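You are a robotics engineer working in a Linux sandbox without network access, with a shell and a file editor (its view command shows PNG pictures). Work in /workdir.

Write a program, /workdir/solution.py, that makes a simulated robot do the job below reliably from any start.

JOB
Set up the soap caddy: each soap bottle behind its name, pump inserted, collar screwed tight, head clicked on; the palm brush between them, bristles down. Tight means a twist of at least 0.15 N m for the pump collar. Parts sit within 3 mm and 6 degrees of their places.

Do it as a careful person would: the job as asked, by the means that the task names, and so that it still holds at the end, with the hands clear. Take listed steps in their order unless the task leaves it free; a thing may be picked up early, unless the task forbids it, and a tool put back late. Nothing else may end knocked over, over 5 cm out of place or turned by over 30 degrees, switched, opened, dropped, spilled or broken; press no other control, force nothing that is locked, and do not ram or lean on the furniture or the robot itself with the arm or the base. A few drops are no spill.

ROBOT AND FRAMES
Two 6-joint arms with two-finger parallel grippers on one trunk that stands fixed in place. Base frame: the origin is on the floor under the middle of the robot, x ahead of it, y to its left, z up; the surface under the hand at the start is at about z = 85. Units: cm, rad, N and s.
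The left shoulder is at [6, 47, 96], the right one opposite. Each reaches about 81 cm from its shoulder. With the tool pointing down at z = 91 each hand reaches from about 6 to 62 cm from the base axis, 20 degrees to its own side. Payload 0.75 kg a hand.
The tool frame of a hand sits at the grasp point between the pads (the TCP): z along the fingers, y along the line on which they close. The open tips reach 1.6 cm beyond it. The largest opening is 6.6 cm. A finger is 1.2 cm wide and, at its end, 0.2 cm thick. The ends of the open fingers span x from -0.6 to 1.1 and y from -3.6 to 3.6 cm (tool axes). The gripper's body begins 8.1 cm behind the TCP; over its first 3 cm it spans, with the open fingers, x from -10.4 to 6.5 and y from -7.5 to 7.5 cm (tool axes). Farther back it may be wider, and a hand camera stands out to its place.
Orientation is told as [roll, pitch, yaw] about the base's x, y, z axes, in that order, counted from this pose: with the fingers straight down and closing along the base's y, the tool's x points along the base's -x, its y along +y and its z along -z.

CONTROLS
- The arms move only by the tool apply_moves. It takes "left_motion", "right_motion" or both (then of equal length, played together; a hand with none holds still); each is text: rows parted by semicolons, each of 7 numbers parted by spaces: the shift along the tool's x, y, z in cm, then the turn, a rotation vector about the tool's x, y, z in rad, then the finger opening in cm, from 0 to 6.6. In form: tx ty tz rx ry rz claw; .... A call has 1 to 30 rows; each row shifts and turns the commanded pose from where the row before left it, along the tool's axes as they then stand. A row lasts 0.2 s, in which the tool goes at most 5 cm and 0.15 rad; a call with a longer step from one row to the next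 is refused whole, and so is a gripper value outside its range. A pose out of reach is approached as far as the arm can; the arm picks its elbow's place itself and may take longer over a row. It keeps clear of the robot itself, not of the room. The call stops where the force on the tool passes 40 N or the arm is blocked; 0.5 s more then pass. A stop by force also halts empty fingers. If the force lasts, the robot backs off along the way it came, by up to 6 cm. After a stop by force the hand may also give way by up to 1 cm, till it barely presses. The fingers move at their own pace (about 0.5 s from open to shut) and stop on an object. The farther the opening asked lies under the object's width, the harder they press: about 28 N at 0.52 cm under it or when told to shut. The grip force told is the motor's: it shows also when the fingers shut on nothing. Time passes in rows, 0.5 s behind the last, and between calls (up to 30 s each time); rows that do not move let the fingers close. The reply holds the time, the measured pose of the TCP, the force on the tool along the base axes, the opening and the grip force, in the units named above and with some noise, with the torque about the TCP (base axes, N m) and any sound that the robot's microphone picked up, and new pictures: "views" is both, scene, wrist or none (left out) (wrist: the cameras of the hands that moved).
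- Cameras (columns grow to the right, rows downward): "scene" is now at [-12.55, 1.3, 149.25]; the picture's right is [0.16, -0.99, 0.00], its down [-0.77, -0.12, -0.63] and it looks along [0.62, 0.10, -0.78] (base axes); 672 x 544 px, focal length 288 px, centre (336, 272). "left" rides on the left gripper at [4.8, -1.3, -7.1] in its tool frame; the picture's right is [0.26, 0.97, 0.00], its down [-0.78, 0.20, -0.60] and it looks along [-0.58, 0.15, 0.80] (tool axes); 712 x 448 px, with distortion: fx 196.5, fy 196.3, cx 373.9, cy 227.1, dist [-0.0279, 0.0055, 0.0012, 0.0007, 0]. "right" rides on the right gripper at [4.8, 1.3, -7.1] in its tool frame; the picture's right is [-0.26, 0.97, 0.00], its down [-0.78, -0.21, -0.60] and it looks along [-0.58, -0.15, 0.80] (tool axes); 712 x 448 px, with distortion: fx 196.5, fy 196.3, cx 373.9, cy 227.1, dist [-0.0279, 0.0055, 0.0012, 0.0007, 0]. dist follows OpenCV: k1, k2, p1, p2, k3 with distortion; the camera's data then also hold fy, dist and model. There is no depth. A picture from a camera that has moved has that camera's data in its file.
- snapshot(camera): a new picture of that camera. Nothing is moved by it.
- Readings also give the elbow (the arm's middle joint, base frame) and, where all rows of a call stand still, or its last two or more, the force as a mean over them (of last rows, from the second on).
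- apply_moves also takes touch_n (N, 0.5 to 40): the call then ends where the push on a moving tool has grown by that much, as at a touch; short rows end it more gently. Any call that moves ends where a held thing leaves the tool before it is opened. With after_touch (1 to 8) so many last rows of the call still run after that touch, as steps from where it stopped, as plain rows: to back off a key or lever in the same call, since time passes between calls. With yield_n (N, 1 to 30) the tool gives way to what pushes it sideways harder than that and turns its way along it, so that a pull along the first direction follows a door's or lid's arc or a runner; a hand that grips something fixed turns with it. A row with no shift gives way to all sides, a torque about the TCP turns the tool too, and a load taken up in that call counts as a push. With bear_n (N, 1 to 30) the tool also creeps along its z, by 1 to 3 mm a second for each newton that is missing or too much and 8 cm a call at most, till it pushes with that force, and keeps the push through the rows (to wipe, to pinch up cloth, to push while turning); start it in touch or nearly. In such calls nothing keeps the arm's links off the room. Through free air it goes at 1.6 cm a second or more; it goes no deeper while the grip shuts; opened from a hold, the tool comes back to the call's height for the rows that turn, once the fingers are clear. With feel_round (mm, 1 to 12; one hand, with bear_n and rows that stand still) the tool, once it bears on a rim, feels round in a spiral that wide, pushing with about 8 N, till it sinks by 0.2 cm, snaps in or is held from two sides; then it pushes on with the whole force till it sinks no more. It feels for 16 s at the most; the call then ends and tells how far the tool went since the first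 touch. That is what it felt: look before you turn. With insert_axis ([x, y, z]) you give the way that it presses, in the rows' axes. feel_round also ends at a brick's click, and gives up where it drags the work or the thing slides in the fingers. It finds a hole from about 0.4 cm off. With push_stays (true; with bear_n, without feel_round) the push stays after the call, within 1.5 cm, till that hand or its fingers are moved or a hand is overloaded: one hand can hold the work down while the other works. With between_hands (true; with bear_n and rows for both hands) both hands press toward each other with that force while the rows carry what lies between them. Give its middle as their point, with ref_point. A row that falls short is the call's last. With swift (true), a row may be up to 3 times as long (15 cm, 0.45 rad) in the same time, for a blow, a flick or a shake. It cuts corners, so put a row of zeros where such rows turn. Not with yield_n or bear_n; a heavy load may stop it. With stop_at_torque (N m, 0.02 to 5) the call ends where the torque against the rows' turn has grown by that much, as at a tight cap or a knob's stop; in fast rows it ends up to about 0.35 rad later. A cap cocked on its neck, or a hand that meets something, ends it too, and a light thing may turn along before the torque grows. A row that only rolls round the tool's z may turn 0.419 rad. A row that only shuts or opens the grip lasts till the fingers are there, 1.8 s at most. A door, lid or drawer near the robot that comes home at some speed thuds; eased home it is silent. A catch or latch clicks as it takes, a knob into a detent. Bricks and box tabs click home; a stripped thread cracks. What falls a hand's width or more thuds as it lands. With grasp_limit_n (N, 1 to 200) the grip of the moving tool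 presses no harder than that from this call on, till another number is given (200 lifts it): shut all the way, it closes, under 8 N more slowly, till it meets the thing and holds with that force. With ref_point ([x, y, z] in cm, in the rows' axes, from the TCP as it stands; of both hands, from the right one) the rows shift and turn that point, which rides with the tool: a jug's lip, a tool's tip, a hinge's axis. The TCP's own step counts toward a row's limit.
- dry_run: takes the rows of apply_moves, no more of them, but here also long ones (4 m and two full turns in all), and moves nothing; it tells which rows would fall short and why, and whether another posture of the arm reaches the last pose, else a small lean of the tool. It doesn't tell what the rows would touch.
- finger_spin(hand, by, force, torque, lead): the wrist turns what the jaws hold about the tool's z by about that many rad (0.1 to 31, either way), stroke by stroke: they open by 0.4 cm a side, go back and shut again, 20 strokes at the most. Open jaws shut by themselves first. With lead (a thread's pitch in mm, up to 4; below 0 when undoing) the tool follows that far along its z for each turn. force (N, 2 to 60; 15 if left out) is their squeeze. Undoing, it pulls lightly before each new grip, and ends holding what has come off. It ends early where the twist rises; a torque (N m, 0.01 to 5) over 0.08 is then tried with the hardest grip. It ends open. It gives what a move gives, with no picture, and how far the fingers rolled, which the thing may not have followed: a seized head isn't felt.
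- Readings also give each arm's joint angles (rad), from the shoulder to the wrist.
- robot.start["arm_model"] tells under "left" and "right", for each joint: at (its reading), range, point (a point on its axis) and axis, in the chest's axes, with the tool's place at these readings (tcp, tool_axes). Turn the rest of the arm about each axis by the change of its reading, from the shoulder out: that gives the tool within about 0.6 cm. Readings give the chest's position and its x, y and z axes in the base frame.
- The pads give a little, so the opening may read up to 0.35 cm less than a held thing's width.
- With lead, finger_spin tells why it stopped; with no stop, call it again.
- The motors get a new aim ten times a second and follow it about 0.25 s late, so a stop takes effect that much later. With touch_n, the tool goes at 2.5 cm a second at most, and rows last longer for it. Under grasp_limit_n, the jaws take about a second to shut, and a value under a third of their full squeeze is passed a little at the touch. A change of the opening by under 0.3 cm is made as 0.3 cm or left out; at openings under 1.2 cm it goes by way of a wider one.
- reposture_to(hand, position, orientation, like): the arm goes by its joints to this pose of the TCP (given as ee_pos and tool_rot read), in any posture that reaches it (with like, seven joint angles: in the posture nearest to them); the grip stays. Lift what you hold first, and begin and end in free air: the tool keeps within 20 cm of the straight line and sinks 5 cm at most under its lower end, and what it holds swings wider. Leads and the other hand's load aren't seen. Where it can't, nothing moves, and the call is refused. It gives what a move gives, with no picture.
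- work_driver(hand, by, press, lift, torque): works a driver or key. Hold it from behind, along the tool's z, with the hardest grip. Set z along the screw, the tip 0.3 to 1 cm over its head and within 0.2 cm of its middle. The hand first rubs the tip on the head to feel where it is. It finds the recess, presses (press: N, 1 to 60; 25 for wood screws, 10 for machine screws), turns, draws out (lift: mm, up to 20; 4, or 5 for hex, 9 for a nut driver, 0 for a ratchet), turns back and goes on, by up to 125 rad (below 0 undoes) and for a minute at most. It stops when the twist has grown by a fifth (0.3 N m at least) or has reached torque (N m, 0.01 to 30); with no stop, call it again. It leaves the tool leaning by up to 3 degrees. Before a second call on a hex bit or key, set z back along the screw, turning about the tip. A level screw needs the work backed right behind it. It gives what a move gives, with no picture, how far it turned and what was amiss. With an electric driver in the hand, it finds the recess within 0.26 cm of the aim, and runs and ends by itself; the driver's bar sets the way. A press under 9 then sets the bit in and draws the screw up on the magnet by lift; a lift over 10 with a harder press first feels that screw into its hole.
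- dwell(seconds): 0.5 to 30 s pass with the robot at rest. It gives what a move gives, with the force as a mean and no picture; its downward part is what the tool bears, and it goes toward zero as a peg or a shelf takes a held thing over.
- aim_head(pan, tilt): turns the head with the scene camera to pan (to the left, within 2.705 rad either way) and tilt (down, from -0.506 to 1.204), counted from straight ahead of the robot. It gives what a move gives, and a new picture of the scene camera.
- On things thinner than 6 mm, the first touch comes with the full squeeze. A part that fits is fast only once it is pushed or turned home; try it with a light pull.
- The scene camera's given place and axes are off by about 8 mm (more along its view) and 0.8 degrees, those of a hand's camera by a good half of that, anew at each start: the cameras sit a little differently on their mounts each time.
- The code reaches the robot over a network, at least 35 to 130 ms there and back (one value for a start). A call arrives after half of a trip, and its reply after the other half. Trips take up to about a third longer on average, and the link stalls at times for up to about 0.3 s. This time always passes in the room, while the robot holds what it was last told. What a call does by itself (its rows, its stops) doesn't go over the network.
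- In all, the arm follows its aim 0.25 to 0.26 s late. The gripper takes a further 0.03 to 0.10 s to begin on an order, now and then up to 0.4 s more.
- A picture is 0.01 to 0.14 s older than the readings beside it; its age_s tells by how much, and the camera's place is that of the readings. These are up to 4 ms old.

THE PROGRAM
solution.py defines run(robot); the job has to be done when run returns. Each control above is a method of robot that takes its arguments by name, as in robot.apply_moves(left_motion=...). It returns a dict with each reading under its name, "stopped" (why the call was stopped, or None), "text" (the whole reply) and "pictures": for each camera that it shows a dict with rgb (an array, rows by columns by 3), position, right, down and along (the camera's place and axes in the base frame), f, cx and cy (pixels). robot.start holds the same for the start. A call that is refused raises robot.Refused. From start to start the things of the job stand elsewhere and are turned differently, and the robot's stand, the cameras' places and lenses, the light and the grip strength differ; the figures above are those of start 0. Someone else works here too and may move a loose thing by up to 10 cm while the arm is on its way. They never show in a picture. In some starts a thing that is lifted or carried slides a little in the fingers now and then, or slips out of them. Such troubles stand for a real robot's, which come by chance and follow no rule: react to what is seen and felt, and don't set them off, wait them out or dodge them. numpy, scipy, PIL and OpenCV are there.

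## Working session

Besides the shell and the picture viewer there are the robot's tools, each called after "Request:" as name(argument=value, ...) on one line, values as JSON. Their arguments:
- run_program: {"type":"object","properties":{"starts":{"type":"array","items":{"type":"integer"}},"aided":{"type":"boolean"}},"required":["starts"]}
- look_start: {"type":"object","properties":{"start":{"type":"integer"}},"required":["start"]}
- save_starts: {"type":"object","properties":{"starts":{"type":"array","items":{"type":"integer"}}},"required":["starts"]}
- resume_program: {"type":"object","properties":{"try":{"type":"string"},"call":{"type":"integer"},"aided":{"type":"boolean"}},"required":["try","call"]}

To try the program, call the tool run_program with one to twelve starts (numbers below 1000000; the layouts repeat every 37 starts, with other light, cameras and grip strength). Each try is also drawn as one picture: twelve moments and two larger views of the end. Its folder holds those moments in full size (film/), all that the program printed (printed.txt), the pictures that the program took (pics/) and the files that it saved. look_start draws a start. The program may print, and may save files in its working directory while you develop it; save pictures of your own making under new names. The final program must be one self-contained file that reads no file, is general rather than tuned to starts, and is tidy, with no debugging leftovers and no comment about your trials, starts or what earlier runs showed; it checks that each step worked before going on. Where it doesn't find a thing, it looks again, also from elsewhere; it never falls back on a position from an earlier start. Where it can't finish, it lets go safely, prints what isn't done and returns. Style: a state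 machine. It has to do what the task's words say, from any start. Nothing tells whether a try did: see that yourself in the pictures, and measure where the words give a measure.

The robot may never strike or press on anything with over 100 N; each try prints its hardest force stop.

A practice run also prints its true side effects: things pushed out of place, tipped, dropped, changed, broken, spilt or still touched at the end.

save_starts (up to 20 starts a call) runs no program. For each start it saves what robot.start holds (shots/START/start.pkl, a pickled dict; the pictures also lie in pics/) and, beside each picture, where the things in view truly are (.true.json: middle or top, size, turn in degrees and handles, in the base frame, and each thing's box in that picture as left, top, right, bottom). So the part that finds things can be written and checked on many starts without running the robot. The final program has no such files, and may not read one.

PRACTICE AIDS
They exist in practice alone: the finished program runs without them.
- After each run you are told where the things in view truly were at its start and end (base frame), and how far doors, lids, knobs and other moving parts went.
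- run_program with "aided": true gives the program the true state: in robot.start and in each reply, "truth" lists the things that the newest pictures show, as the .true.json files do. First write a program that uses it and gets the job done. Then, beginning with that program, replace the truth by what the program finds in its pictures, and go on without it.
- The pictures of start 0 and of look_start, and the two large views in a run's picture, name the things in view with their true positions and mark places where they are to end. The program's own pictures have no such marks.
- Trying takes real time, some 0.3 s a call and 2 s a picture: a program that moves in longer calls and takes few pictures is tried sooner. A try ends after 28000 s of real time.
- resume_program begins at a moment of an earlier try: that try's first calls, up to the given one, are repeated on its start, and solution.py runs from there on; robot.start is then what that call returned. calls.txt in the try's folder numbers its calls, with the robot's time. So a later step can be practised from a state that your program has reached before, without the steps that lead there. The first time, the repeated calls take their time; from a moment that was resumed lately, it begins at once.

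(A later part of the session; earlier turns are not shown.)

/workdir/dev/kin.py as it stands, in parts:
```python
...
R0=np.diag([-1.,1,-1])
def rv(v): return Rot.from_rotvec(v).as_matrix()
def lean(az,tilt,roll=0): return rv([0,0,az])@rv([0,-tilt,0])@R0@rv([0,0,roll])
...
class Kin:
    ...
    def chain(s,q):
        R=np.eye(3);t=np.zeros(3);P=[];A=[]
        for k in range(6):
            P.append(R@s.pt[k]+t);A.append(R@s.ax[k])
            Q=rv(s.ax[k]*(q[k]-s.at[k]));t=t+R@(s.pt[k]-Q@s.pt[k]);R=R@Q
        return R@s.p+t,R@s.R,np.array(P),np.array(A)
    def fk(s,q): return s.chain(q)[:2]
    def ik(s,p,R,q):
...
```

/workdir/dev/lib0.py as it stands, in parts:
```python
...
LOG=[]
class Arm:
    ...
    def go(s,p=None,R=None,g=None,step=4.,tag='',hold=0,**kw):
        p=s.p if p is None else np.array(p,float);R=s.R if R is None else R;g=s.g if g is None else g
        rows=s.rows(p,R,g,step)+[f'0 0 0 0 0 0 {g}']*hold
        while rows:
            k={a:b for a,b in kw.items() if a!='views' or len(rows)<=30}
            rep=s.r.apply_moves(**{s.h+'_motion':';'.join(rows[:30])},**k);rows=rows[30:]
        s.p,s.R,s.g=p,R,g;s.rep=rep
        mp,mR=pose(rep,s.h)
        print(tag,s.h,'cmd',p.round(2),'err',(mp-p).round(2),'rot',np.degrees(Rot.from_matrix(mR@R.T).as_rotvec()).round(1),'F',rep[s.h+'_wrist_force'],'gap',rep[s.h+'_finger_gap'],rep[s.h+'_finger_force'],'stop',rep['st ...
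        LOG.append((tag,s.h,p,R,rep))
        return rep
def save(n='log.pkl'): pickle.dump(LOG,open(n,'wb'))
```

```bash
cd /workdir; cat > dev/vis.py <<'E'
import numpy as np,cv2,pickle,json
from scipy.spatial.transform import Rotation as Rot
from scipy.optimize import least_squares
from scipy.ndimage import map_coordinates
from kin import *
np.set_printoptions(precision=3,suppress=True,linewidth=160)
def rpy(r=0,p=0,y=0): return Rot.from_euler('xyz',[r,p,y]).as_matrix()@R0
class Cam:
    def __init__(s,d):
        s.p=np.array(d['position'],float);s.R=Rot.from_matrix(np.array([d['right'],d['down'],d['along']],float).T).as_matrix()
        s.K=np.array([[d['f'],0,d['cx']-.5],[0,d.get('fy',d['f']),d['cy']-.5],[0,0,1.]]);s.D=np.array(d.get('dist',[0]*5),float);s.rgb=d['rgb']
    def proj(s,P,p=None,R=None):
        q=(np.asarray(P,float)-(s.p if p is None else p))@(s.R if R is None else R)
        z=np.maximum(q[...,2],.3);x=np.clip(q[...,0]/z,-3,3);y=np.clip(q[...,1]/z,-3,3);r=x*x+y*y
        k1,k2,p1,p2,k3=s.D;g=1+r*(k1+r*(k2+r*k3))
        return np.stack([(x*g+2*p1*x*y+p2*(r+2*x*x))*s.K[0,0]+s.K[0,2],(y*g+p1*(r+2*y*y)+2*p2*x*y)*s.K[1,1]+s.K[1,2]],-1)
    def ray(s,uv):
        n=cv2.undistortPointsIter(np.asarray(uv,float).reshape(-1,1,2),s.K,s.D,None,None,(3,30,1e-5)).reshape(-1,2)
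        return np.c_[n,np.ones(len(n))]@s.R.T
    def plane(s,uv,z):
        r=s.ray(uv);return s.p+r*((z-s.p[2])/r[:,2])[:,None]
def samp(img,uv):
    sh=uv.shape[:-1];m=uv.reshape(-1,uv.shape[-2],2).astype(np.float32) if uv.ndim>2 else uv[None].astype(np.float32)
    o=cv2.remap(img,m[...,0],m[...,1],cv2.INTER_LINEAR,borderMode=cv2.BORDER_REPLICATE)
    return o.reshape(sh+img.shape[2:])
def box_outline(eye,C,Rb,half,step=.4):
    X=[];T=[];N=[];e=Rb.T@(eye-C);half=np.array(half)
    for a in range(3):
        b,c=(a+1)%3,(a+2)%3
        for sb in(-1,1):
            for sc in(-1,1):
                vb=sb*e[b]>half[b];vc=sc*e[c]>half[c]
                if vb==vc: continue
                t=np.arange(-half[a]+step,half[a]-step/2,step);P=np.zeros((len(t),3));P[:,a]=t;P[:,b]=sb*half[b];P[:,c]=sc*half[c]
                n=np.zeros(3);n[b]=sb;n[c]=sc
                X.append(P);T.append(np.tile(np.eye(3)[a],(len(t),1)));N.append(np.tile(n,(len(t),1)))
    return np.vstack(X)@Rb.T+C,np.vstack(T)@Rb.T,np.vstack(N)@Rb.T
def img_normals(cam,X,T,N):
    u=cam.proj(X);t=cam.proj(X+.02*T)-u;n=np.c_[t[:,1],-t[:,0]];n/=np.linalg.norm(n,axis=1)[:,None]+1e-12
    return u,n*np.sign(((cam.proj(X+.02*N)-u)*n).sum(1))[:,None]
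def search(img,u,n,w):
    s=np.arange(-w-1,w+1.01,.5);pr=samp(img,u[:,None]+s[None,:,None]*n[:,None])
    d=(pr[:,:-4]-pr[:,4:]);s=s[2:-2]
    k=np.argmax(d[:,1:-1]*np.exp(-.5*(s[1:-1]/w)**2),1)+1;i=np.arange(len(u))
    a,b,c=d[i,k-1],d[i,k],d[i,k+1];ok=(b>=a)&(b>=c)
    return s[k]+.25*np.clip((a-c)/np.minimum(a-2*b+c,-1e-6),-2,2),b*ok
E
cat > dev/t3.py <<'E'
import sys;sys.path.insert(0,'dev')
from vis import *
run=sys.argv[1]
L=pickle.load(open(run+'/log.pkl','rb'));start=L.pop()
t=[t for t in start['truth'] if t['name']=='soap caddy'][0];C=np.array(t['centre']);Rb=rv([0,0,np.radians(t['yaw'])])
out=[];ims=[]
FM={'left':[[(0,150),(200,165),(335,155),(330,200),(230,448),(0,448)],[(440,185),(520,235),(712,310),(712,448),(470,448)]],
    'right':[[(0,300),(200,250),(325,185),(310,330),(250,448),(0,448)],[(420,150),(712,140),(712,448),(550,448)]]}
for tag,h,p,R,rep in L:
    if tag!='cal':continue
    c=Cam(rep['pictures'][h]);p0,R0c=c.p.copy(),c.R.copy()
    g=cv2.GaussianBlur(c.rgb[...,1].astype(np.float32),(0,0),.7)
    m=np.ones(g.shape,np.float32);m[:4]=m[-4:]=m[:,:4]=m[:,-4:]=0
    for P in FM[h]:cv2.fillPoly(m,[np.int32(P)],0)
    gs=cv2.GaussianBlur(g,(0,0),2.5);G=np.dstack([cv2.Sobel(gs,-1,1,0),cv2.Sobel(gs,-1,0,1)])*m[...,None]
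    X,T,N=box_outline(c.p,C,Rb,[11,3.5,1.5]);u,n=img_normals(c,X,T,N)
    best=(-1e9,)
    for a in np.arange(-.16,.16,.012):
        for b in np.arange(-.16,.16,.012):
            Rn=c.R@rv([a,b,0]);s=np.clip(-(samp(G,c.proj(X,R=Rn))*n).sum(1),-10,70).sum()
            if s>best[0]:best=(s,Rn)
    c.R=best[1]
    for w in(10,7,5,3,2,2):
        X,T,N=box_outline(c.p,C,Rb,[11,3.5,1.5],.25);u,n=img_normals(c,X,T,N)
        o,st=search(g,u,n,w);e=u+o[:,None]*n;ok=(st>18)&(samp(m,e)>.99)
        f=lambda x:np.r_[((c.proj(X[ok],c.p+x[:3],rv(x[3:])@c.R)-e[ok])*n[ok]).sum(1),(c.p+x[:3]-p0)*.3]
        r=least_squares(f,np.zeros(6),loss='cauchy',f_scale=max(.4,w/4));c.p=c.p+r.x[:3];c.R=rv(r.x[3:])@c.R
    res=r.fun[:-3];inl=np.abs(res)<1
    out.append(dict(h=h,q=np.array(rep[h+'_joint angles'])[J],tp=np.array(rep[h+'_ee_pos']),tR=rpy(*rep[h+'_tool_rot']),cp=p,cR=R,X=X[ok][inl],e=e[ok][inl],n=n[ok][inl],cam={k:v for k,v in rep['pictures'][h].items() if k!='rgb'},p=c.p,R=c.R,F=rep[h+'_wrist_force'],M=rep[h+'_ft_torque']))
    if len(out)%4==0: print(h,ok.sum(),inl.sum(),'%.2f'%res[inl].std(),'dp',c.p-p0,'dR',np.degrees(Rot.from_matrix(c.R@R0c.T).as_rotvec()))
    im=c.rgb.copy()
    for k in c.proj(X):cv2.circle(im,np.int32(k),1,(255,0,0),-1)
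    ims.append(cv2.resize(im[:260,150:600],None,fx=.5,fy=.5,interpolation=cv2.INTER_AREA))
pickle.dump((out,start['arm_model'],{k:start[k] for k in('chest position','chest axes')},C),open(run+'/cal.pkl','wb'))
cv2.imwrite('dev/g.png',np.vstack([np.hstack(ims[i:i+6]) for i in range(0,60,6)])[...,::-1])
E
python3 dev/t3.py runs/005_start11;python3 dev/t3.py runs/005_start1
```

```text
left 233 233 0.19 dp [-1.273  1.818  0.783] dR [-0.619 -3.123 -0.778]
left 158 158 0.13 dp [-0.782  0.994  1.538] dR [-1.096 -1.016 -2.599]
left 234 234 0.12 dp [-1.15   0.909  1.283] dR [-1.295 -0.967 -3.217]
left 147 146 0.13 dp [-0.42  -1.969  1.512] dR [-0.855 -1.642  0.22 ]
left 178 178 0.15 dp [-2.283  1.85   0.453] dR [ 1.279 -0.358 -1.954]
left 129 129 0.11 dp [-0.322  1.289  1.111] dR [-2.546 -0.414 -3.17 ]
left 223 222 0.17 dp [-0.564  2.166  1.356] dR [-2.225 -0.272 -3.069]
right 181 181 0.11 dp [-0.812 -0.335  0.365] dR [ 0.099  0.826 -1.905]
right 235 235 0.20 dp [-1.08  -0.014 -0.34 ] dR [-0.138 -0.56  -1.538]
right 143 143 0.09 dp [ 0.283 -0.473  0.44 ] dR [ 0.614  1.52  -1.217]
right 230 230 0.17 dp [0.572 0.366 0.783] dR [-0.661  2.152 -1.073]
right 172 170 0.13 dp [-0.671 -1.305  1.38 ] dR [ 0.322  1.996 -1.659]
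right 165 165 0.10 dp [-0.51  -0.151  0.542] dR [-0.019  1.194 -1.532]
right 222 222 0.20 dp [-1.379  0.075  0.289] dR [-0.251  0.321 -1.563]
right 131 131 0.12 dp [ 0.196 -1.735  0.502] dR [ 0.999  1.671 -1.091]
left 212 212 0.22 dp [-0.945 -0.449 -1.042] dR [ 0.438 -4.439 -1.313]
left 173 172 0.14 dp [-0.6   -0.839 -0.68 ] dR [ 1.828 -3.796 -0.922]
left 171 171 0.12 dp [-0.502 -0.386  0.008] dR [ 1.36  -1.759 -0.817]
left 218 218 0.10 dp [ 0.459 -0.831 -0.195] dR [ 1.792 -1.258 -0.548]
left 143 143 0.10 dp [ 0.096 -0.418 -0.289] dR [ 1.431 -1.191 -1.309]
left 164 164 0.15 dp [-0.618 -0.321  0.376] dR [-0.018 -1.943 -2.012]
left 177 173 0.12 dp [0.02  0.045 0.507] dR [ 0.696 -1.3   -1.97 ]
right 199 199 0.16 dp [-0.775 -1.501  1.98 ] dR [ 4.756  5.719 -0.708]
right 160 160 0.13 dp [-0.346  0.221  0.822] dR [ 3.193  2.425 -3.364]
right 215 215 0.11 dp [-0.536  0.364  0.912] dR [ 4.187  1.642 -3.576]
right 200 199 0.15 dp [-1.158 -0.115  1.454] dR [ 4.295  3.985 -2.612]
right 205 204 0.15 dp [-1.246  0.479  0.674] dR [ 2.575  1.067 -5.091]
right 211 211 0.16 dp [-1.078  0.072  0.877] dR [ 2.94   2.093 -4.869]
right 154 154 0.16 dp [ 0.034 -1.344  0.278] dR [ 6.269  1.844 -2.796]
right 222 222 0.18 dp [-1.462  0.636  0.228] dR [ 4.362  1.634 -2.406]
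```

View /workdir/dev/g.png

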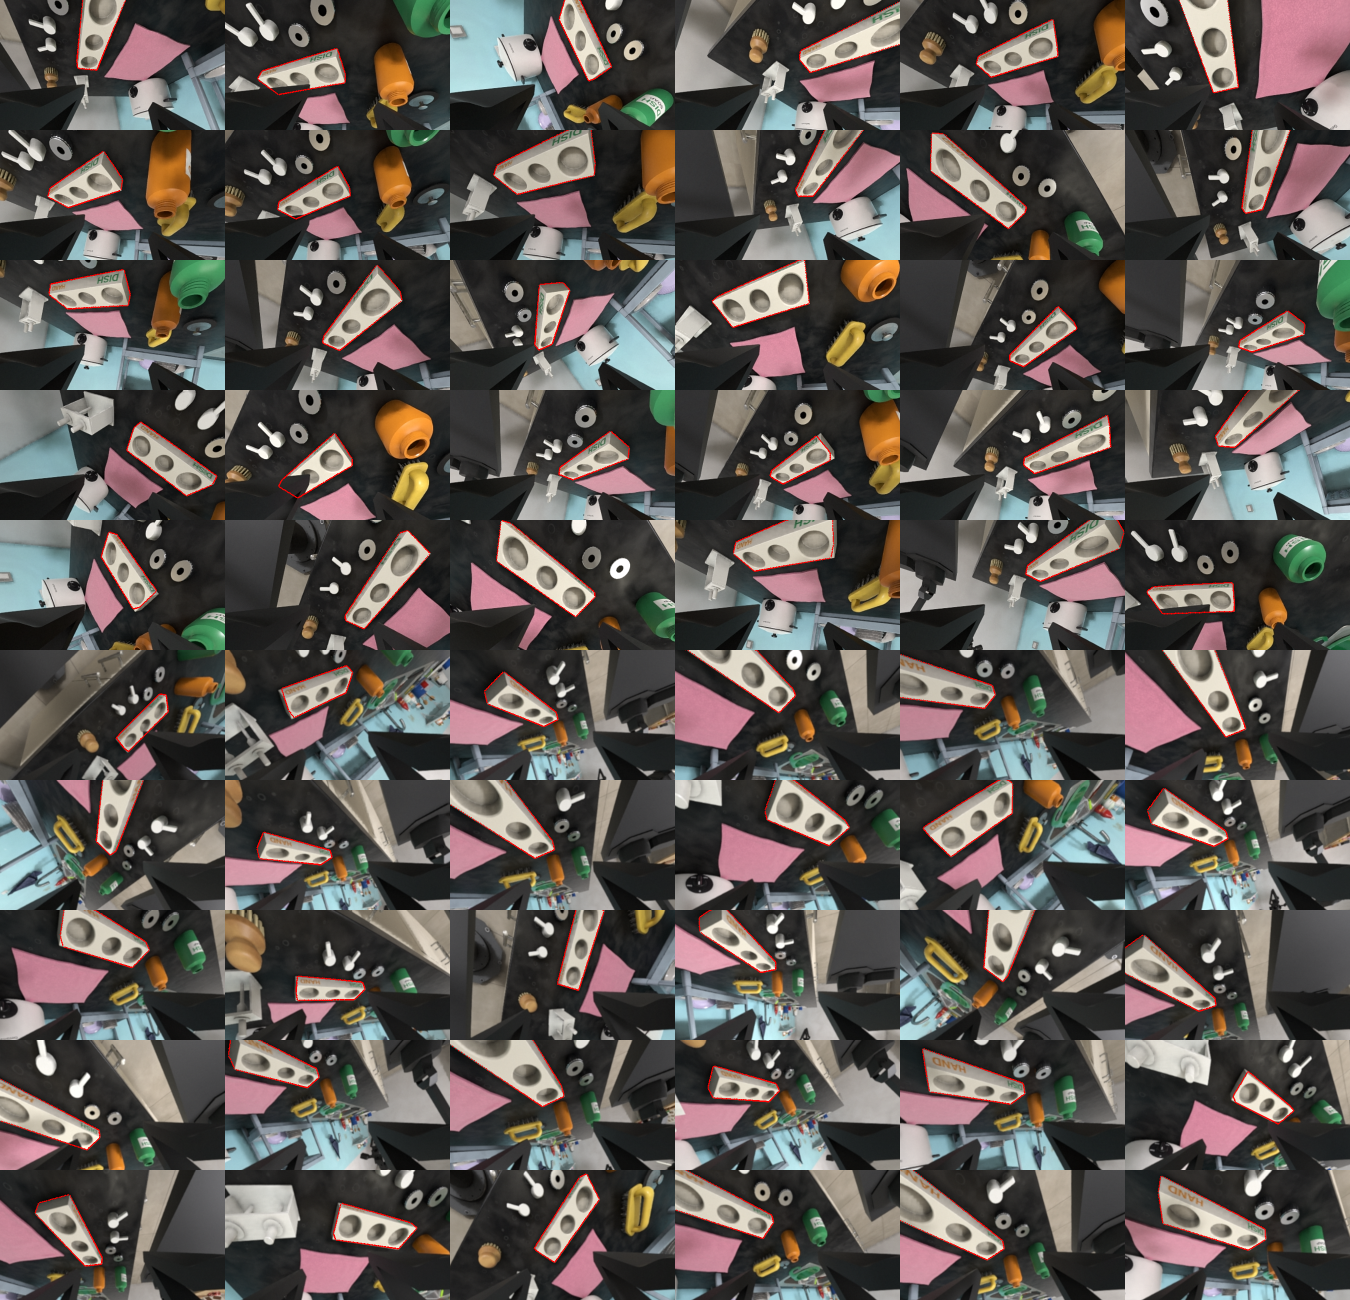

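```bash
cd /workdir; cat > dev/t4.py <<'E'
import sys;sys.path.insert(0,'dev')
from vis import *
def grav(K,q):
    p,R,P,A=K.chain(q)
    coms=[(P[1]+P[2])/2,(P[2]+P[4])/2,P[4]+(p-P[4])*.45];ms=[.8,.7,.8];first=[1,3,5]
    return np.array([sum(m*np.cross(c-P[j],[0,0,-9.81])@A[j] for c,m,f in zip(coms,ms,first) if j<=f) for j in range(6)])/100
for run in sys.argv[1:]:
  D,am,ch,C=pickle.load(open(run+'/cal.pkl','rb'))
  for h in('left','right'):
    K=Kin(dict(arm_model=am,**ch),h);V=[d for d in D if d['h']==h]
    E=[]
    for d in V:
        d['cam']['rgb']=None;d['c']=Cam(d['cam']);d['tau']=grav(K,d['q']);a,B=K.fk(d['q'])
        d['q'],_=K.ik(d['tp'],d['tR'],d['q']);d['ch']=K.chain(d['q']);d['qc']=K.ik(d['cp'],d['cR'],d['q'])[0]
        E.append(np.r_[a-d['tp'],d['tR'].T@(d['c'].p-d['tp'])])
        for k in 'Xen':d[k]=d[k][::3]
    print(run,h,'fk err/mount',np.mean(E,0),np.std(E,0))
    mp=np.mean(E,0)[3:];mR=Rot.from_matrix([d['tR'].T@d['c'].R for d in V]).mean().as_matrix()
    sz=dict(off=6,mt=3,mr=3,bt=3,br=3,sag=6,sg=6,dirn=6,k=4,sc=6)
    def model(P,d):
        q=d['q']+P['off']+P['sag']*d['tau']+P['sg']*np.tanh(d['tau']/.05)+P['dirn']*np.tanh((d['qc']-d['q'])/.002)+P['sc']*(d['q']-K.at)
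        p,R=K.fk(q);B=rv(P['br']);p=B@(p-K.pt[1])+K.pt[1]+P['bt'];R=B@R
        return p+R@(mp+P['mt']),R@rv(P['mr'])@mR
    for use in (['off','mt','mr','bt'],['off','mt','mr','bt','sag'],['off','mt','mr','bt','sag','dirn'],['off','mt','mr','bt','sag','dirn','sg'],['off','mt','mr','bt','br','sag','dirn','sg','k','sc']):
        def un(x):
            P={k:np.zeros(n) for k,n in sz.items()};i=0
            for k in use:P[k]=x[i:i+sz[k]];i+=sz[k]
            return P
        sig=np.concatenate([np.full(sz[k],1 if k in('mt','bt','k') else .05) for k in use])
        def f(x):
            P=un(x);o=[]
            for d in V:
                u=d['c'].proj(d['X'],*model(P,d));u=(u-[374,227])*(1+P['k'][0]*.01)+[374,227]+P['k'][1:3]
                o.append(((u-d['e'])*d['n']).sum(1)+P['k'][3])
            return np.r_[np.concatenate(o),x/sig]
        r=least_squares(f,0*sig,x_scale=sig,method='lm');P=un(r.x)
        print('  ',use[4:],'rms %.2f'%r.fun[:-len(sig)].std())
        if len(use)>=7:print('      ',{k:(P[k] if k in('mt','bt','k') else np.degrees(P[k])).round(2).tolist() for k in use})
E
python3 dev/t4.py runs/005_start1 runs/005_start11
```

```text
runs/005_start1 left fk err/mount [ 0.015  0.001  0.013  4.795 -1.265 -7.189] [0.024 0.021 0.037 0.029 0.03  0.018]
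   [] rms 0.79
   ['sag'] rms 0.77
   ['sag', 'dirn'] rms 0.76
   ['sag', 'dirn', 'sg'] rms 0.75
       {'off': [1.04, -0.11, 0.13, -2.6, 0.53, 0.25], 'mt': [-0.48, -0.41, -0.01], 'mr': [0.44, 0.01, 0.12], 'bt': [0.05, 0.26, -1.23], 'sag': [0.0, -0.06, -0.22, -1.45, -0.28, -0.09], 'dirn': [0.0, 0.02, 0.01, 0.06, 0.04, 0.05], 'sg': [0.0, -0.11, 0.13, 0.1, -0.01, -1.76]}
   ['br', 'sag', 'dirn', 'sg', 'k', 'sc'] rms 0.70
       {'off': [0.49, -0.99, 0.17, -2.58, 0.89, 0.28], 'mt': [-0.57, -0.4, 0.13], 'mr': [0.44, 0.17, 0.1], 'bt': [0.2, -0.12, -1.09], 'br': [0.46, 0.02, -0.49], 'sag': [0.0, 0.18, -0.17, -0.92, 0.0, -0.0], 'dirn': [-0.02, 0.02, 0.0, 0.02, 0.03, 0.03], 'sg': [0.0, -0.99, 0.17, 0.07, -0.08, -0.07], 'k': [-0.36, 0.02, -0.49, -0.38], 'sc': [0.28, -0.33, 0.45, 0.09, 0.34, -0.06]}
runs/005_start1 right fk err/mount [-0.004 -0.008  0.009  4.751  1.28  -7.086] [0.039 0.025 0.043 0.032 0.035 0.02 ]
   [] rms 0.89
   ['sag'] rms 0.88
   ['sag', 'dirn'] rms 0.87
   ['sag', 'dirn', 'sg'] rms 0.87
       {'off': [-1.02, -0.26, -0.52, 1.9, -3.4, 1.33], 'mt': [-0.37, 0.07, -0.26], 'mr': [-0.13, 0.33, 1.22], 'bt': [-1.52, -0.31, -1.28], 'sag': [0.0, -0.06, 0.13, -0.1, -0.24, -0.1], 'dirn': [0.02, -0.02, -0.02, 0.02, -0.0, 0.03], 'sg': [0.0, -0.26, -0.52, -0.02, 1.33, -2.0]}
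   ['br', 'sag', 'dirn', 'sg', 'k', 'sc'] rms 0.78
       {'off': [-0.53, -0.28, -0.23, 1.91, -6.19, 1.45], 'mt': [-0.42, 0.32, -0.23], 'mr': [-0.26, 0.4, 1.15], 'bt': [-1.4, -0.07, -0.8], 'br': [0.87, -0.18, -0.53], 'sag': [0.0, 0.09, -0.07, -1.1, -0.61, -0.05], 'dirn': [0.02, 0.01, -0.0, 0.03, -0.02, 0.04], 'sg': [0.0, -0.28, -0.23, -0.03, 4.83, -0.96], 'k': [-0.68, 2.28, -0.92, 0.12], 'sc': [1.16, 0.01, 0.51, -0.45, 0.12, 0.15]}
runs/005_start11 left fk err/mount [ 0.006 -0.008  0.016  4.498 -1.161 -6.83 ] [0.026 0.022 0.038 0.035 0.051 0.027]
   [] rms 2.21
   ['sag'] rms 2.20
   ['sag', 'dirn'] rms 2.14
   ['sag', 'dirn', 'sg'] rms 2.14
       {'off': [-0.47, 0.29, -0.03, 1.46, -0.85, -2.23], 'mt': [0.83, 0.62, -2.14], 'mr': [0.35, -0.0, 1.69], 'bt': [-1.03, 0.29, -2.28], 'sag': [0.0, -0.14, -0.58, -0.34, -0.6, -0.19], 'dirn': [0.02, 0.04, 0.09, 0.12, 0.17, 0.17], 'sg': [0.0, 0.29, -0.03, 0.0, 0.11, -3.75]}
   ['br', 'sag', 'dirn', 'sg', 'k', 'sc'] rms 1.92
       {'off': [-0.08, -2.02, 4.59, 1.49, -0.7, -2.08], 'mt': [1.05, 0.58, -0.39], 'mr': [0.99, 0.02, 1.53], 'bt': [1.54, -3.89, -2.34], 'br': [1.82, -0.37, 0.08], 'sag': [0.0, -0.85, -0.49, -3.75, -2.08, -0.11], 'dirn': [0.07, 0.02, 0.06, 0.06, 0.19, 0.1], 'sg': [0.0, -2.02, 4.59, 0.15, 0.32, -2.13], 'k': [-4.78, -1.89, -8.38, 0.17], 'sc': [5.58, 7.96, -0.53, -1.62, -0.9, 0.47]}
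runs/005_start11 right fk err/mount [-0.011 -0.011  0.011  4.769  1.214 -7.122] [0.027 0.021 0.042 0.042 0.031 0.021]
   [] rms 0.97
   ['sag'] rms 0.96
   ['sag', 'dirn'] rms 0.94
   ['sag', 'dirn', 'sg'] rms 0.94
       {'off': [-0.34, -0.92, 0.6, 0.88, 0.46, 0.47], 'mt': [-0.45, 0.15, -0.22], 'mr': [0.33, 0.51, 0.29], 'bt': [0.14, -0.13, -1.01], 'sag': [0.0, 0.04, -0.19, 0.67, 0.62, 0.13], 'dirn': [-0.05, 0.01, -0.01, -0.02, 0.01, 0.09], 'sg': [0.0, -0.92, 0.6, -0.0, -0.01, 2.63]}
   ['br', 'sag', 'dirn', 'sg', 'k', 'sc'] rms 0.83
       {'off': [-0.28, -0.82, 0.78, 0.9, 0.41, 0.5], 'mt': [-0.54, 0.06, 0.17], 'mr': [0.05, 0.86, 0.36], 'bt': [0.05, 0.15, -0.77], 'br': [0.17, -0.56, -0.28], 'sag': [0.0, 0.07, -0.18, 0.68, 0.02, -0.01], 'dirn': [-0.05, 0.0, -0.03, -0.07, -0.05, 0.03], 'sg': [0.0, -0.82, 0.78, -0.11, -0.01, -0.11], 'k': [-0.87, 0.41, -2.05, -0.4], 'sc': [0.75, 0.28, 0.11, 0.05, -0.24, 0.16]}
```

```bash
cd /workdir; cat > dev/t5.py <<'E'
import sys;sys.path.insert(0,'dev')
from vis import *
def grav(K,q):
    p,R,P,A=K.chain(q)
    coms=[(P[1]+P[2])/2,(P[2]+P[4])/2,P[4]+(p-P[4])*.45];ms=[.8,.7,.8];first=[1,3,5]
    return np.array([sum(m*np.cross(c-P[j],[0,0,-9.81])@A[j] for c,m,f in zip(coms,ms,first) if j<=f) for j in range(6)])/100
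run,h=sys.argv[1:3]
D,am,ch,C=pickle.load(open(run+'/cal.pkl','rb'))
K=Kin(dict(arm_model=am,**ch),h);V=[d for d in D if d['h']==h]
for d in V:
    d['cam']['rgb']=None;d['c']=Cam(d['cam']);d['tau']=grav(K,d['q'])
    d['q'],_=K.ik(d['tp'],d['tR'],d['q']);d['qc']=K.ik(d['cp'],d['cR'],d['q'])[0]
    for k in 'Xen':d[k]=d[k][::3]
mp=np.mean([d['tR'].T@(d['c'].p-d['tp']) for d in V],0);mR=Rot.from_matrix([d['tR'].T@d['c'].R for d in V]).mean().as_matrix()
def model(x,d,dq=0):
    p,R=K.fk(d['q']+x[:6]+dq);p=p+x[6:9]
    return p+R@(mp+x[9:12]),R@rv(x[12:15])@mR
sig=np.array([.05]*6+[1]*6+[.02]*3+[1])
res=lambda x,d,dq=0:((d['c'].proj(d['X'],*model(x,d,dq))-d['e'])*d['n']).sum(1)+x[15]
r=least_squares(lambda x:np.r_[np.concatenate([res(x,d) for d in V]),x/sig],0*sig,x_scale=sig,loss='soft_l1');x=r.x
print(np.degrees(x[:6]),x[6:12],np.degrees(x[12:15]),x[15])
prev=None
for d in V:
    r=least_squares(lambda z:np.r_[res(x,d,z),z/.01*.5],np.zeros(6))
    print('%.2f %.2f'%(np.sqrt((res(x,d)**2).mean()),r.fun[:-6].std()),'dq',np.degrees(r.x).round(2),'q',d['q'].round(1),'lag',np.degrees(d['qc']-d['q']).round(1),'tau',d['tau'][3:].round(2))
E
python3 dev/t5.py runs/005_start1 right
```

```text
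[-1.063 -0.737  0.043  1.997 -2.236  2.521] [-1.285  0.105 -0.575 -0.334  0.044 -0.271] [-0.03   0.298  0.298] -0.25674836725449435
0.62 0.30 dq [-0.25 -0.69  0.04  0.55  0.68 -0.53] q [ 1.2 -0.1  1.8 -0.2  1.1  1.5] lag [ 0.1  0.2 -0.3  0.  -0.2  0.2] tau [ 0.14  0.29 -0.  ]
1.98 0.51 dq [-0.43 -2.33  1.99  0.69 -0.43 -0.83] q [ 1.2 -0.2  2.1 -1.   0.4  1.6] lag [-0.5 -0.7  0.7 -0.1 -0.5  0. ] tau [ 0.22  0.24 -0.  ]
0.25 0.16 dq [-0.03 -0.01  0.03  0.1  -0.04  0.1 ] q [ 0.8 -0.1  2.   1.   0.7 -1.3] lag [ 0.   0.4 -0.6 -0.4 -0.6  0.2] tau [-0.33  0.15 -0.  ]
0.22 0.12 dq [ 0.07  0.17 -0.06 -0.06 -0.18  0.02] q [ 1.   0.7  0.4  0.1  1.5 -0.1] lag [ 0.4  0.1  1.  -0.4 -0.6  0.4] tau [-0.04  0.36 -0.  ]
0.37 0.20 dq [ 0.2   0.07 -0.14 -0.27  0.26  0.23] q [ 1.3  0.1  1.8 -0.6  0.4  0.7] lag [ 0.1 -0.2 -0.3 -0.1 -0.1  0.2] tau [ 0.16  0.43 -0.  ]
0.30 0.18 dq [ 0.01 -0.   -0.02  0.02  0.04  0.03] q [ 0.9  0.8  0.4  0.3  1.6 -0.6] lag [ 0.1 -2.1  4.6  0.  -2.3 -0.5] tau [-0.17  0.23 -0.  ]
0.22 0.11 dq [ 0.01  0.21 -0.14 -0.01 -0.02  0.01] q [ 1.1  0.1  1.7 -0.3  0.6 -1.1] lag [ 0.  -0.8  0.   0.3  0.  -0.7] tau [ 0.1   0.47 -0.  ]
0.22 0.16 dq [ 0.01  0.09 -0.06 -0.02 -0.03  0.  ] q [ 1.2 -0.1  2.1 -0.1  0.3  0.1] lag [ 0.1 -0.4  0.1  1.8  0.  -1.3] tau [ 0.02  0.54 -0.  ]
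0.23 0.19 dq [ 0.06 -0.04 -0.09 -0.25  0.04  0.39] q [ 0.8  0.3  1.5  0.7  0.8 -1.1] lag [ 0.   0.8 -1.9 -0.8  0.5  1.2] tau [-0.32  0.23 -0.  ]
0.24 0.13 dq [-0.01  0.05 -0.04  0.1  -0.02 -0.07] q [ 0.8  0.2  1.4  0.   0.9 -0.1] lag [-0.3 -0.6 -0.4 -0.  -0.3 -0.1] tau [-0.02  0.41 -0.  ]
0.25 0.16 dq [ 0.25  0.26 -0.34 -0.4   0.43  0.32] q [ 1.2  0.1  1.6 -0.7  0.6  1.5] lag [ 0.2 -0.6 -0.3  0.6  0.5 -0.5] tau [ 0.26  0.36 -0.  ]
0.17 0.14 dq [ 0.01 -0.05  0.02  0.02 -0.02  0.13] q [ 0.8 -0.2  2.1  1.1  0.6 -1.3] lag [-0.3 -0.7  0.3 -1.3  0.1  1.2] tau [-0.31  0.14 -0.  ]
2.19 0.53 dq [-0.64 -1.23  0.79  1.12  0.57 -0.92] q [ 1.   0.1  1.6 -0.1  0.7  0.1] lag [ 0.4  0.7 -1.   0.4  0.  -0.2] tau [ 0.04  0.49 -0.  ]
1.18 0.28 dq [-0.05 -0.98  0.48  0.71  0.59 -0.55] q [ 1.3  0.1  1.8 -0.6  0.7  0.8] lag [-0.3  0.  -0.5  1.2 -0.1 -0.9] tau [ 0.23  0.3  -0.  ]
0.32 0.12 dq [-0.14  0.34  0.01 -0.01 -0.33 -0.11] q [ 1.1  0.1  1.5 -0.3  1.2  2. ] lag [-0.6  0.5 -0.8  0.3  0.  -0.1] tau [ 0.19  0.26 -0.  ]
0.17 0.14 dq [-0.04 -0.07 -0.02 -0.03  0.12  0.05] q [ 0.9 -0.3  2.2  0.8  0.4 -1.3] lag [-0.5 -0.  -0.   0.2  0.4 -0.2] tau [-0.19  0.33 -0.  ]
0.27 0.15 dq [ 0.05  0.32 -0.22 -0.01 -0.12 -0.01] q [ 1.   0.3  1.4  0.2  0.8 -1.6] lag [ 0.3  0.3 -0.3 -0.1 -0.4 -0.5] tau [-0.12  0.39 -0.  ]
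0.26 0.17 dq [ 0.13 -0.05 -0.02 -0.27 -0.06  0.38] q [ 0.9  0.2  1.6  0.5  0.9 -0.9] lag [-0.6 -0.9  0.5  0.6 -0.3 -0.3] tau [-0.24  0.26 -0.  ]
0.33 0.16 dq [ 0.18  0.05 -0.04 -0.33  0.02  0.27] q [ 1.2  0.7  0.7 -0.   1.4  0.1] lag [ 0.1  0.3 -0.2  0.4 -0.5  0.2] tau [ 0.03  0.24 -0.  ]
0.34 0.16 dq [ 0.05 -0.07 -0.01 -0.02  0.06  0.02] q [ 1.1 -0.3  2.1  0.5  0.2 -0.5] lag [-0.8  0.1 -0.1  2.3 -0.1 -2.7] tau [-0.08  0.55 -0.  ]
0.30 0.18 dq [ 0.09 -0.02 -0.09 -0.31  0.    0.17] q [ 0.8  0.3  1.5  0.9  0.7 -1.3] lag [-0.3  0.3 -0.4 -0.   0.  -0.1] tau [-0.36  0.15 -0.  ]
0.28 0.16 dq [ 0.05  0.13 -0.09  0.03 -0.04  0.05] q [ 0.9 -0.3  2.2  0.9  0.4 -0.8] lag [ 0.1 -1.1  0.6 -1.7  0.2  1.7] tau [-0.2   0.33 -0.  ]
0.34 0.17 dq [ 0.4   0.11 -0.2  -0.09  0.63  0.13] q [ 1.3  0.1  1.9 -1.2  0.5  1.2] lag [-0.  -0.  -0.7  1.9  0.1 -1.9] tau [ 0.26  0.11 -0.  ]
3.67 0.72 dq [-2.15 -1.11  1.22  1.73  0.65 -1.96] q [ 0.7  0.3  1.2  0.1  1.3 -0.2] lag [-0.2  0.5 -0.3 -0.1 -0.3 -0.6] tau [-0.08  0.27 -0.  ]
0.22 0.15 dq [-0.01  0.13 -0.07  0.04 -0.02 -0.05] q [ 0.9  0.1  1.6  0.4  1.  -1.1] lag [ 0.1 -1.   0.5  0.3  0.1 -0.6] tau [-0.22  0.26 -0.  ]
2.14 0.49 dq [-1.59 -1.11  1.14  1.83  0.03 -1.6 ] q [ 0.9  0.4  1.2 -0.1  1.3  0.3] lag [ 0.1  0.4 -0.3 -0.1 -0.5  0.1] tau [ 0.06  0.23 -0.  ]
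0.33 0.15 dq [-0.21  0.16  0.02  0.27 -0.22 -0.31] q [ 1.   0.4  1.  -0.1  1.4  1.5] lag [ 0.3  0.4 -0.4 -0.4 -0.2  0.4] tau [ 0.1   0.26 -0.  ]
0.22 0.12 dq [ 0.04  0.08 -0.07 -0.11 -0.02  0.06] q [ 1.2  0.5  0.9 -0.1  1.1  0.2] lag [ 0.2 -0.1  0.3  0.2 -0.9 -0.2] tau [ 0.09  0.41 -0.  ]
0.47 0.18 dq [ 0.21  0.09 -0.21 -0.47  0.1   0.34] q [ 1.1  0.4  1.2  0.2  0.9 -0.3] lag [-0.1 -1.2  0.4  0.4 -0.  -0.5] tau [-0.09  0.37 -0.  ]
0.27 0.17 dq [ 0.26  0.11 -0.19 -0.44  0.37  0.44] q [ 1.2  0.3  1.5 -0.6  0.8  0.6] lag [ 0.2 -0.9  0.5 -0.4 -0.3  0.4] tau [ 0.29  0.27 -0.  ]
```

```bash
cd /workdir; python3 - <<'E'
s=open('dev/kin.py').read()
s=s.replace("def rv(v): return Rot.from_rotvec(v).as_matrix()","def rv(v): return cv2.Rodrigues(np.array(v,float))[0]").replace("import numpy as np","import numpy as np,cv2")
open('dev/kin.py','w').write(s)
E
cat > dev/t6.py <<'E'
import sys;sys.path.insert(0,'dev')
from vis import *
def grav(K,q):
    p,R,P,A=K.chain(q)
    coms=[(P[1]+P[2])/2,(P[2]+P[4])/2,P[4]+(p-P[4])*.45];ms=[.8,.7,.8];first=[1,3,5]
    return np.array([sum(m*np.cross(c-P[j],[0,0,-9.81])@A[j] for c,m,f in zip(coms,ms,first) if j<=f) for j in range(6)])/100
FM={'left':[[(0,150),(200,165),(335,155),(330,200),(230,448),(0,448)],[(440,185),(520,235),(712,310),(712,448),(470,448)]],
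    'right':[[(0,300),(200,250),(325,185),(310,330),(250,448),(0,448)],[(420,150),(712,140),(712,448),(550,448)]]}
sz=dict(off=6,mt=3,mr=3,bt=3,br=3,sag=6,sg=6,dirn=6,k=3,bias=1,sc=6,len=3,box=3)
SG=dict(off=.05,mt=.5,mr=.01,bt=1,br=.01,sag=.02,sg=.01,dirn=.005,k=2,bias=.5,sc=.01,len=.3,box=.1)
for run in sys.argv[1:]:
  D,am,ch,C=pickle.load(open(run+'/cal.pkl','rb'));L=pickle.load(open(run+'/log.pkl','rb'));start=L.pop();L=[l for l in L if l[0]=='cal']
  t=[t for t in start['truth'] if t['name']=='soap caddy'][0];Rb=rv([0,0,np.radians(t['yaw'])])
  for d,l in zip(D,L):d['g']=cv2.GaussianBlur(l[4]['pictures'][d['h']]['rgb'][...,1].astype(np.float32),(0,0),.7)
  for h in('left','right'):
    K=Kin(dict(arm_model=am,**ch),h);V=[d for d in D if d['h']==h]
    m=np.ones((448,712),np.float32);m[:4]=m[-4:]=m[:,:4]=m[:,-4:]=0
    for P in FM[h]:cv2.fillPoly(m,[np.int32(P)],0)
    for d in V:
        d['cam']['rgb']=None;d['c']=Cam(d['cam']);d['tau']=grav(K,d['q'])
        d['q'],_=K.ik(d['tp'],d['tR'],d['q']);d['qc']=K.ik(d['cp'],d['cR'],d['q'])[0]
        for k in 'Xen':d[k]=d[k][::3]
    mp=np.mean([d['tR'].T@(d['c'].p-d['tp']) for d in V],0);mR=Rot.from_matrix([d['tR'].T@d['c'].R for d in V]).mean().as_matrix()
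    def model(P,d):
        q=d['q']+P['off']+P['sag']*d['tau']+P['sg']*np.tanh(d['tau']/.05)+P['dirn']*np.tanh((d['qc']-d['q'])/.002)+P['sc']*(d['q']-K.at)
        p,R,Q,A=K.chain(q);p=p+P['len'][0]*(Q[2]-Q[1])/30+P['len'][1]*(Q[4]-Q[2])/30
        B=rv(P['br']);p=B@(p-K.pt[1])+K.pt[1]+P['bt'];R=B@R
        return p+R@(mp+P['mt']),R@rv(P['mr'])@mR
    def pr(P,d,X):
        u=d['c'].proj((((X-C)@Rb)*(1+P['box']/[11,3.5,1.5]))@Rb.T+C,*model(P,d));return (u-[374,227])*(1+P['k'][0]*.002)+[374,227]+P['k'][1:3]
    b=['off','mt','mr','bt','bias']
    for it,use in enumerate((b,b,b,b+['k'],b+['box'],b+['sag'],b+['br'],b+['dirn'],b+['sg'],b+['sc'],b+['len'],list(sz))):
        def un(x):
            P={k:np.zeros(n) for k,n in sz.items()};i=0
            for k in use:P[k]=x[i:i+sz[k]];i+=sz[k]
            return P
        sig=np.concatenate([np.full(sz[k],SG[k]) for k in use])
        def f(x):
            P=un(x)
            return np.r_[np.concatenate([((pr(P,d,d['X'])-d['e'])*d['n']).sum(1)+P['bias'] for d in V]),x/sig*.3]
        r=least_squares(f,0*sig,x_scale=sig,loss='soft_l1',f_scale=.5);P=un(r.x);e=r.fun[:-len(sig)]
        if it<2:
            for d in V:
                c=d['c'];c.p,c.R=model(P,d);X,T,N=box_outline(c.p,C,Rb,[11,3.5,1.5],.7);u,n=img_normals(c,X,T,N)
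                o,st=search(d['g'],u,n,1.5);ee=u+o[:,None]*n;ok=(st>18)&(samp(m,ee)>.99);d['X'],d['e'],d['n']=X[ok],ee[ok],n[ok]
        else: print(run[-7:],h,use[5:] if len(use)<7 else 'all','rms %.3f'%e[np.abs(e)<.8].std(),(np.abs(e)>.8).sum(),{k:(P[k] if k in('mt','bt','k','bias','len','box') else np.degrees(P[k])).round(2).tolist() for k in (use[5:] if len(use)==6 else use if len(use)==5 else [])})
E
python3 dev/t6.py runs/005_start1 runs/005_start11
```

```text
_start1 left [] rms 0.234 4 {'off': [1.17, -0.5, 0.26, -2.53, 0.3, 0.39], 'mt': [-0.31, -0.55, 0.41], 'mr': [0.2, -0.29, 0.04], 'bt': [0.46, 0.05, -0.41], 'bias': [-0.47]}
_start1 left ['k'] rms 0.227 2 {'k': [2.19, -0.2, -0.29]}
_start1 left ['box'] rms 0.170 0 {'box': [-0.02, -0.01, -0.11]}
_start1 left ['sag'] rms 0.231 5 {'sag': [0.0, 0.0, -0.02, -0.13, 0.01, -0.05]}
_start1 left ['br'] rms 0.216 6 {'br': [0.04, -0.8, -0.04]}
_start1 left ['dirn'] rms 0.230 6 {'dirn': [0.0, 0.01, 0.0, 0.0, 0.0, 0.01]}
_start1 left ['sg'] rms 0.232 4 {'sg': [-0.0, -0.02, 0.01, -0.02, -0.01, -0.28]}
_start1 left ['sc'] rms 0.224 7 {'sc': [-0.11, -0.08, -0.05, 0.06, 0.01, -0.04]}
_start1 left ['len'] rms 0.231 5 {'len': [-0.02, -0.07, 0.0]}
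_start1 left all rms 0.142 0 {}
_start1 right [] rms 0.236 0 {'off': [-1.04, -0.72, 0.05, 2.01, -2.24, 2.74], 'mt': [-0.31, 0.05, -0.29], 'mr': [-0.01, 0.27, 0.08], 'bt': [-1.25, 0.12, -0.56], 'bias': [-0.15]}
_start1 right ['k'] rms 0.230 0 {'k': [1.88, 0.29, 0.02]}
_start1 right ['box'] rms 0.185 1 {'box': [-0.02, -0.01, -0.09]}
_start1 right ['sag'] rms 0.232 0 {'sag': [0.0, -0.02, -0.02, -0.02, -0.05, 0.03]}
_start1 right ['br'] rms 0.228 0 {'br': [-0.12, -0.46, -0.04]}
_start1 right ['dirn'] rms 0.224 3 {'dirn': [0.01, -0.01, -0.01, 0.01, 0.0, 0.04]}
_start1 right ['sg'] rms 0.235 0 {'sg': [-0.0, -0.03, 0.0, 0.01, 0.38, 0.2]}
_start1 right ['sc'] rms 0.232 0 {'sc': [-0.06, -0.11, 0.0, -0.03, -0.02, -0.0]}
_start1 right ['len'] rms 0.235 0 {'len': [-0.0, 0.02, 0.0]}
_start1 right all rms 0.157 0 {}
start11 left [] rms 0.228 1 {'off': [-0.44, -0.31, -0.25, 1.54, -1.97, -3.48], 'mt': [0.82, 0.21, -1.39], 'mr': [-0.05, 0.1, 0.07], 'bt': [-0.66, 0.17, -0.54], 'bias': [-0.49]}
start11 left ['k'] rms 0.226 1 {'k': [0.39, 0.02, -0.35]}
start11 left ['box'] rms 0.175 0 {'box': [-0.01, 0.0, -0.1]}
start11 left ['sag'] rms 0.225 1 {'sag': [-0.0, 0.01, -0.04, -0.08, -0.08, 0.01]}
start11 left ['br'] rms 0.218 2 {'br': [-0.16, -0.67, 0.02]}
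start11 left ['dirn'] rms 0.221 1 {'dirn': [0.0, 0.01, 0.01, 0.02, -0.0, -0.0]}
start11 left ['sg'] rms 0.227 1 {'sg': [0.0, -0.01, -0.01, 0.0, -0.01, 0.03]}
start11 left ['sc'] rms 0.225 1 {'sc': [-0.1, -0.02, 0.02, 0.02, 0.04, -0.01]}
start11 left ['len'] rms 0.226 1 {'len': [-0.05, -0.06, 0.0]}
start11 left all rms 0.151 0 {}
start11 right [] rms 0.239 9 {'off': [-0.38, 0.0, -0.16, 0.86, 0.65, 0.91], 'mt': [-0.29, 0.09, -0.42], 'mr': [0.29, 0.19, 0.02], 'bt': [0.1, 0.01, -0.23], 'bias': [-0.45]}
start11 right ['k'] rms 0.238 6 {'k': [0.92, 0.13, -0.36]}
start11 right ['box'] rms 0.163 0 {'box': [-0.01, -0.01, -0.11]}
start11 right ['sag'] rms 0.234 7 {'sag': [-0.0, 0.01, -0.05, -0.1, 0.04, 0.0]}
start11 right ['br'] rms 0.231 7 {'br': [0.25, -0.66, -0.01]}
start11 right ['dirn'] rms 0.240 8 {'dirn': [0.0, -0.0, -0.0, 0.0, -0.0, -0.0]}
start11 right ['sg'] rms 0.236 10 {'sg': [-0.0, 0.0, -0.01, -0.02, 0.02, -0.02]}
start11 right ['sc'] rms 0.236 5 {'sc': [0.03, 0.03, -0.07, 0.01, -0.03, 0.01]}
start11 right ['len'] rms 0.237 8 {'len': [-0.07, -0.08, 0.0]}
start11 right all rms 0.141 0 {}
```

```bash
cd /workdir; sed -i "s/^        print(tag,s.h,'cmd'/        print(file=open('log.txt','a'),*(tag,s.h,'cmd'/; s/'t',rep\['clock'\])$/'t',rep['clock']))/" dev/lib0.py; grep -n print dev/lib0.py | cut -c1-80
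cat dev/lib0.py dev/kin.py > solution.py; cat >> solution.py <<'E'
def run(robot):
    L=Arm(robot,'left');R=Arm(robot,'right')
    R.go([30,-42,116],rpy());L.go([30,42,116],rpy())
    for A,sg in((L,1),(R,-1)):
        K=Kin(robot.start,A.h);q=np.array(A.rep[A.h+'_joint angles'])[J]
        p=np.array([44,3*sg,104.]);az0=np.arctan2(p[1]-47*sg,p[0]-6)
        A.go(p,lean(az0,.6));q,_=K.ik(A.p,A.R,q)
        for a in list(np.arange(0,2.1,.25))+list(np.arange(1.75,-2.1,-.25))+list(np.arange(-1.9,0.1,.1))+[1,1,1,1,-1,-1,-1,-1]:
            A.go(*K.fk(q+np.radians(a)),tag='fr')
        A.go([30,42*sg,116],rpy())
    LOG.append(robot.start)
    save()
E
```

```text
27:        print(file=open('log.txt','a'),*(tag,s.h,'cmd',p.round(2),'err',(mp-p
```

Request:
run_program(starts=[1], aided=true)

```text
start 1: the program ran to its end; ended at 98 s after 112 calls; force stops 0; side effects: none; picture: runs/006_start1/film.png
truly, at the start (base frame, cm): soap caddy middle [43.2, 7.5, 86.5], turned -87.0 degrees; dish soap bottle middle [32.6, 29.3, 90.8], turned -65.0 degrees; pump insert middle [43.7, -14.6, 91.9], turned -74.0 degrees; hand soap bottle middle [42.7, 28.0, 90.8], turned 165.0 degrees; pump insert middle [45.2, -20.0, 91.9], turned -74.0 degrees; palm brush middle [31.7, -11.2, 88.7], turned -87.0 degrees; pump collar middle [34.9, 12.5, 85.9], turned 97.0 degrees; pump head middle [31.8, 7.5, 86.1], turned -93.0 degrees; pump collar middle [32.7, 17.9, 85.9], turned -94.0 degrees; pump head middle [31.8, 1.6, 86.1], turned -60.0 degrees; pump stand middle [44.4, -17.3, 89.7], turned -74.0 degrees; scrubbing brush middle [60.7, 28.1, 89.2], turned -20.0 degrees
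truly, at the end (base frame, cm): soap caddy middle [43.2, 7.5, 86.5], turned -87.0 degrees; dish soap bottle middle [32.6, 29.3, 90.8], turned -65.0 degrees; pump insert middle [43.7, -14.6, 91.9], turned -74.0 degrees; hand soap bottle middle [42.7, 28.0, 90.8], turned 165.0 degrees; pump insert middle [45.2, -20.0, 91.9], turned -74.0 degrees; palm brush middle [31.7, -11.2, 88.7], turned -87.0 degrees; pump collar middle [34.9, 12.5, 85.9], turned 97.0 degrees; pump head middle [31.8, 7.5, 86.1], turned -93.0 degrees; pump collar middle [32.7, 17.9, 85.9], turned -94.0 degrees; pump head middle [31.8, 1.6, 86.1], turned -60.0 degrees; pump stand middle [44.4, -17.3, 89.7], turned -74.0 degrees; sink stopper middle [59.0, 40.0, 86.9], turned -90.0 degrees; scrubbing brush middle [60.7, 28.1, 89.2], turned -20.0 degrees
truly, parts that move: rice cooker heat dial turns from 210 (shut) to 0 (open) degrees: 210 at the start, 210 to 210 on the way, 210 at the end
```

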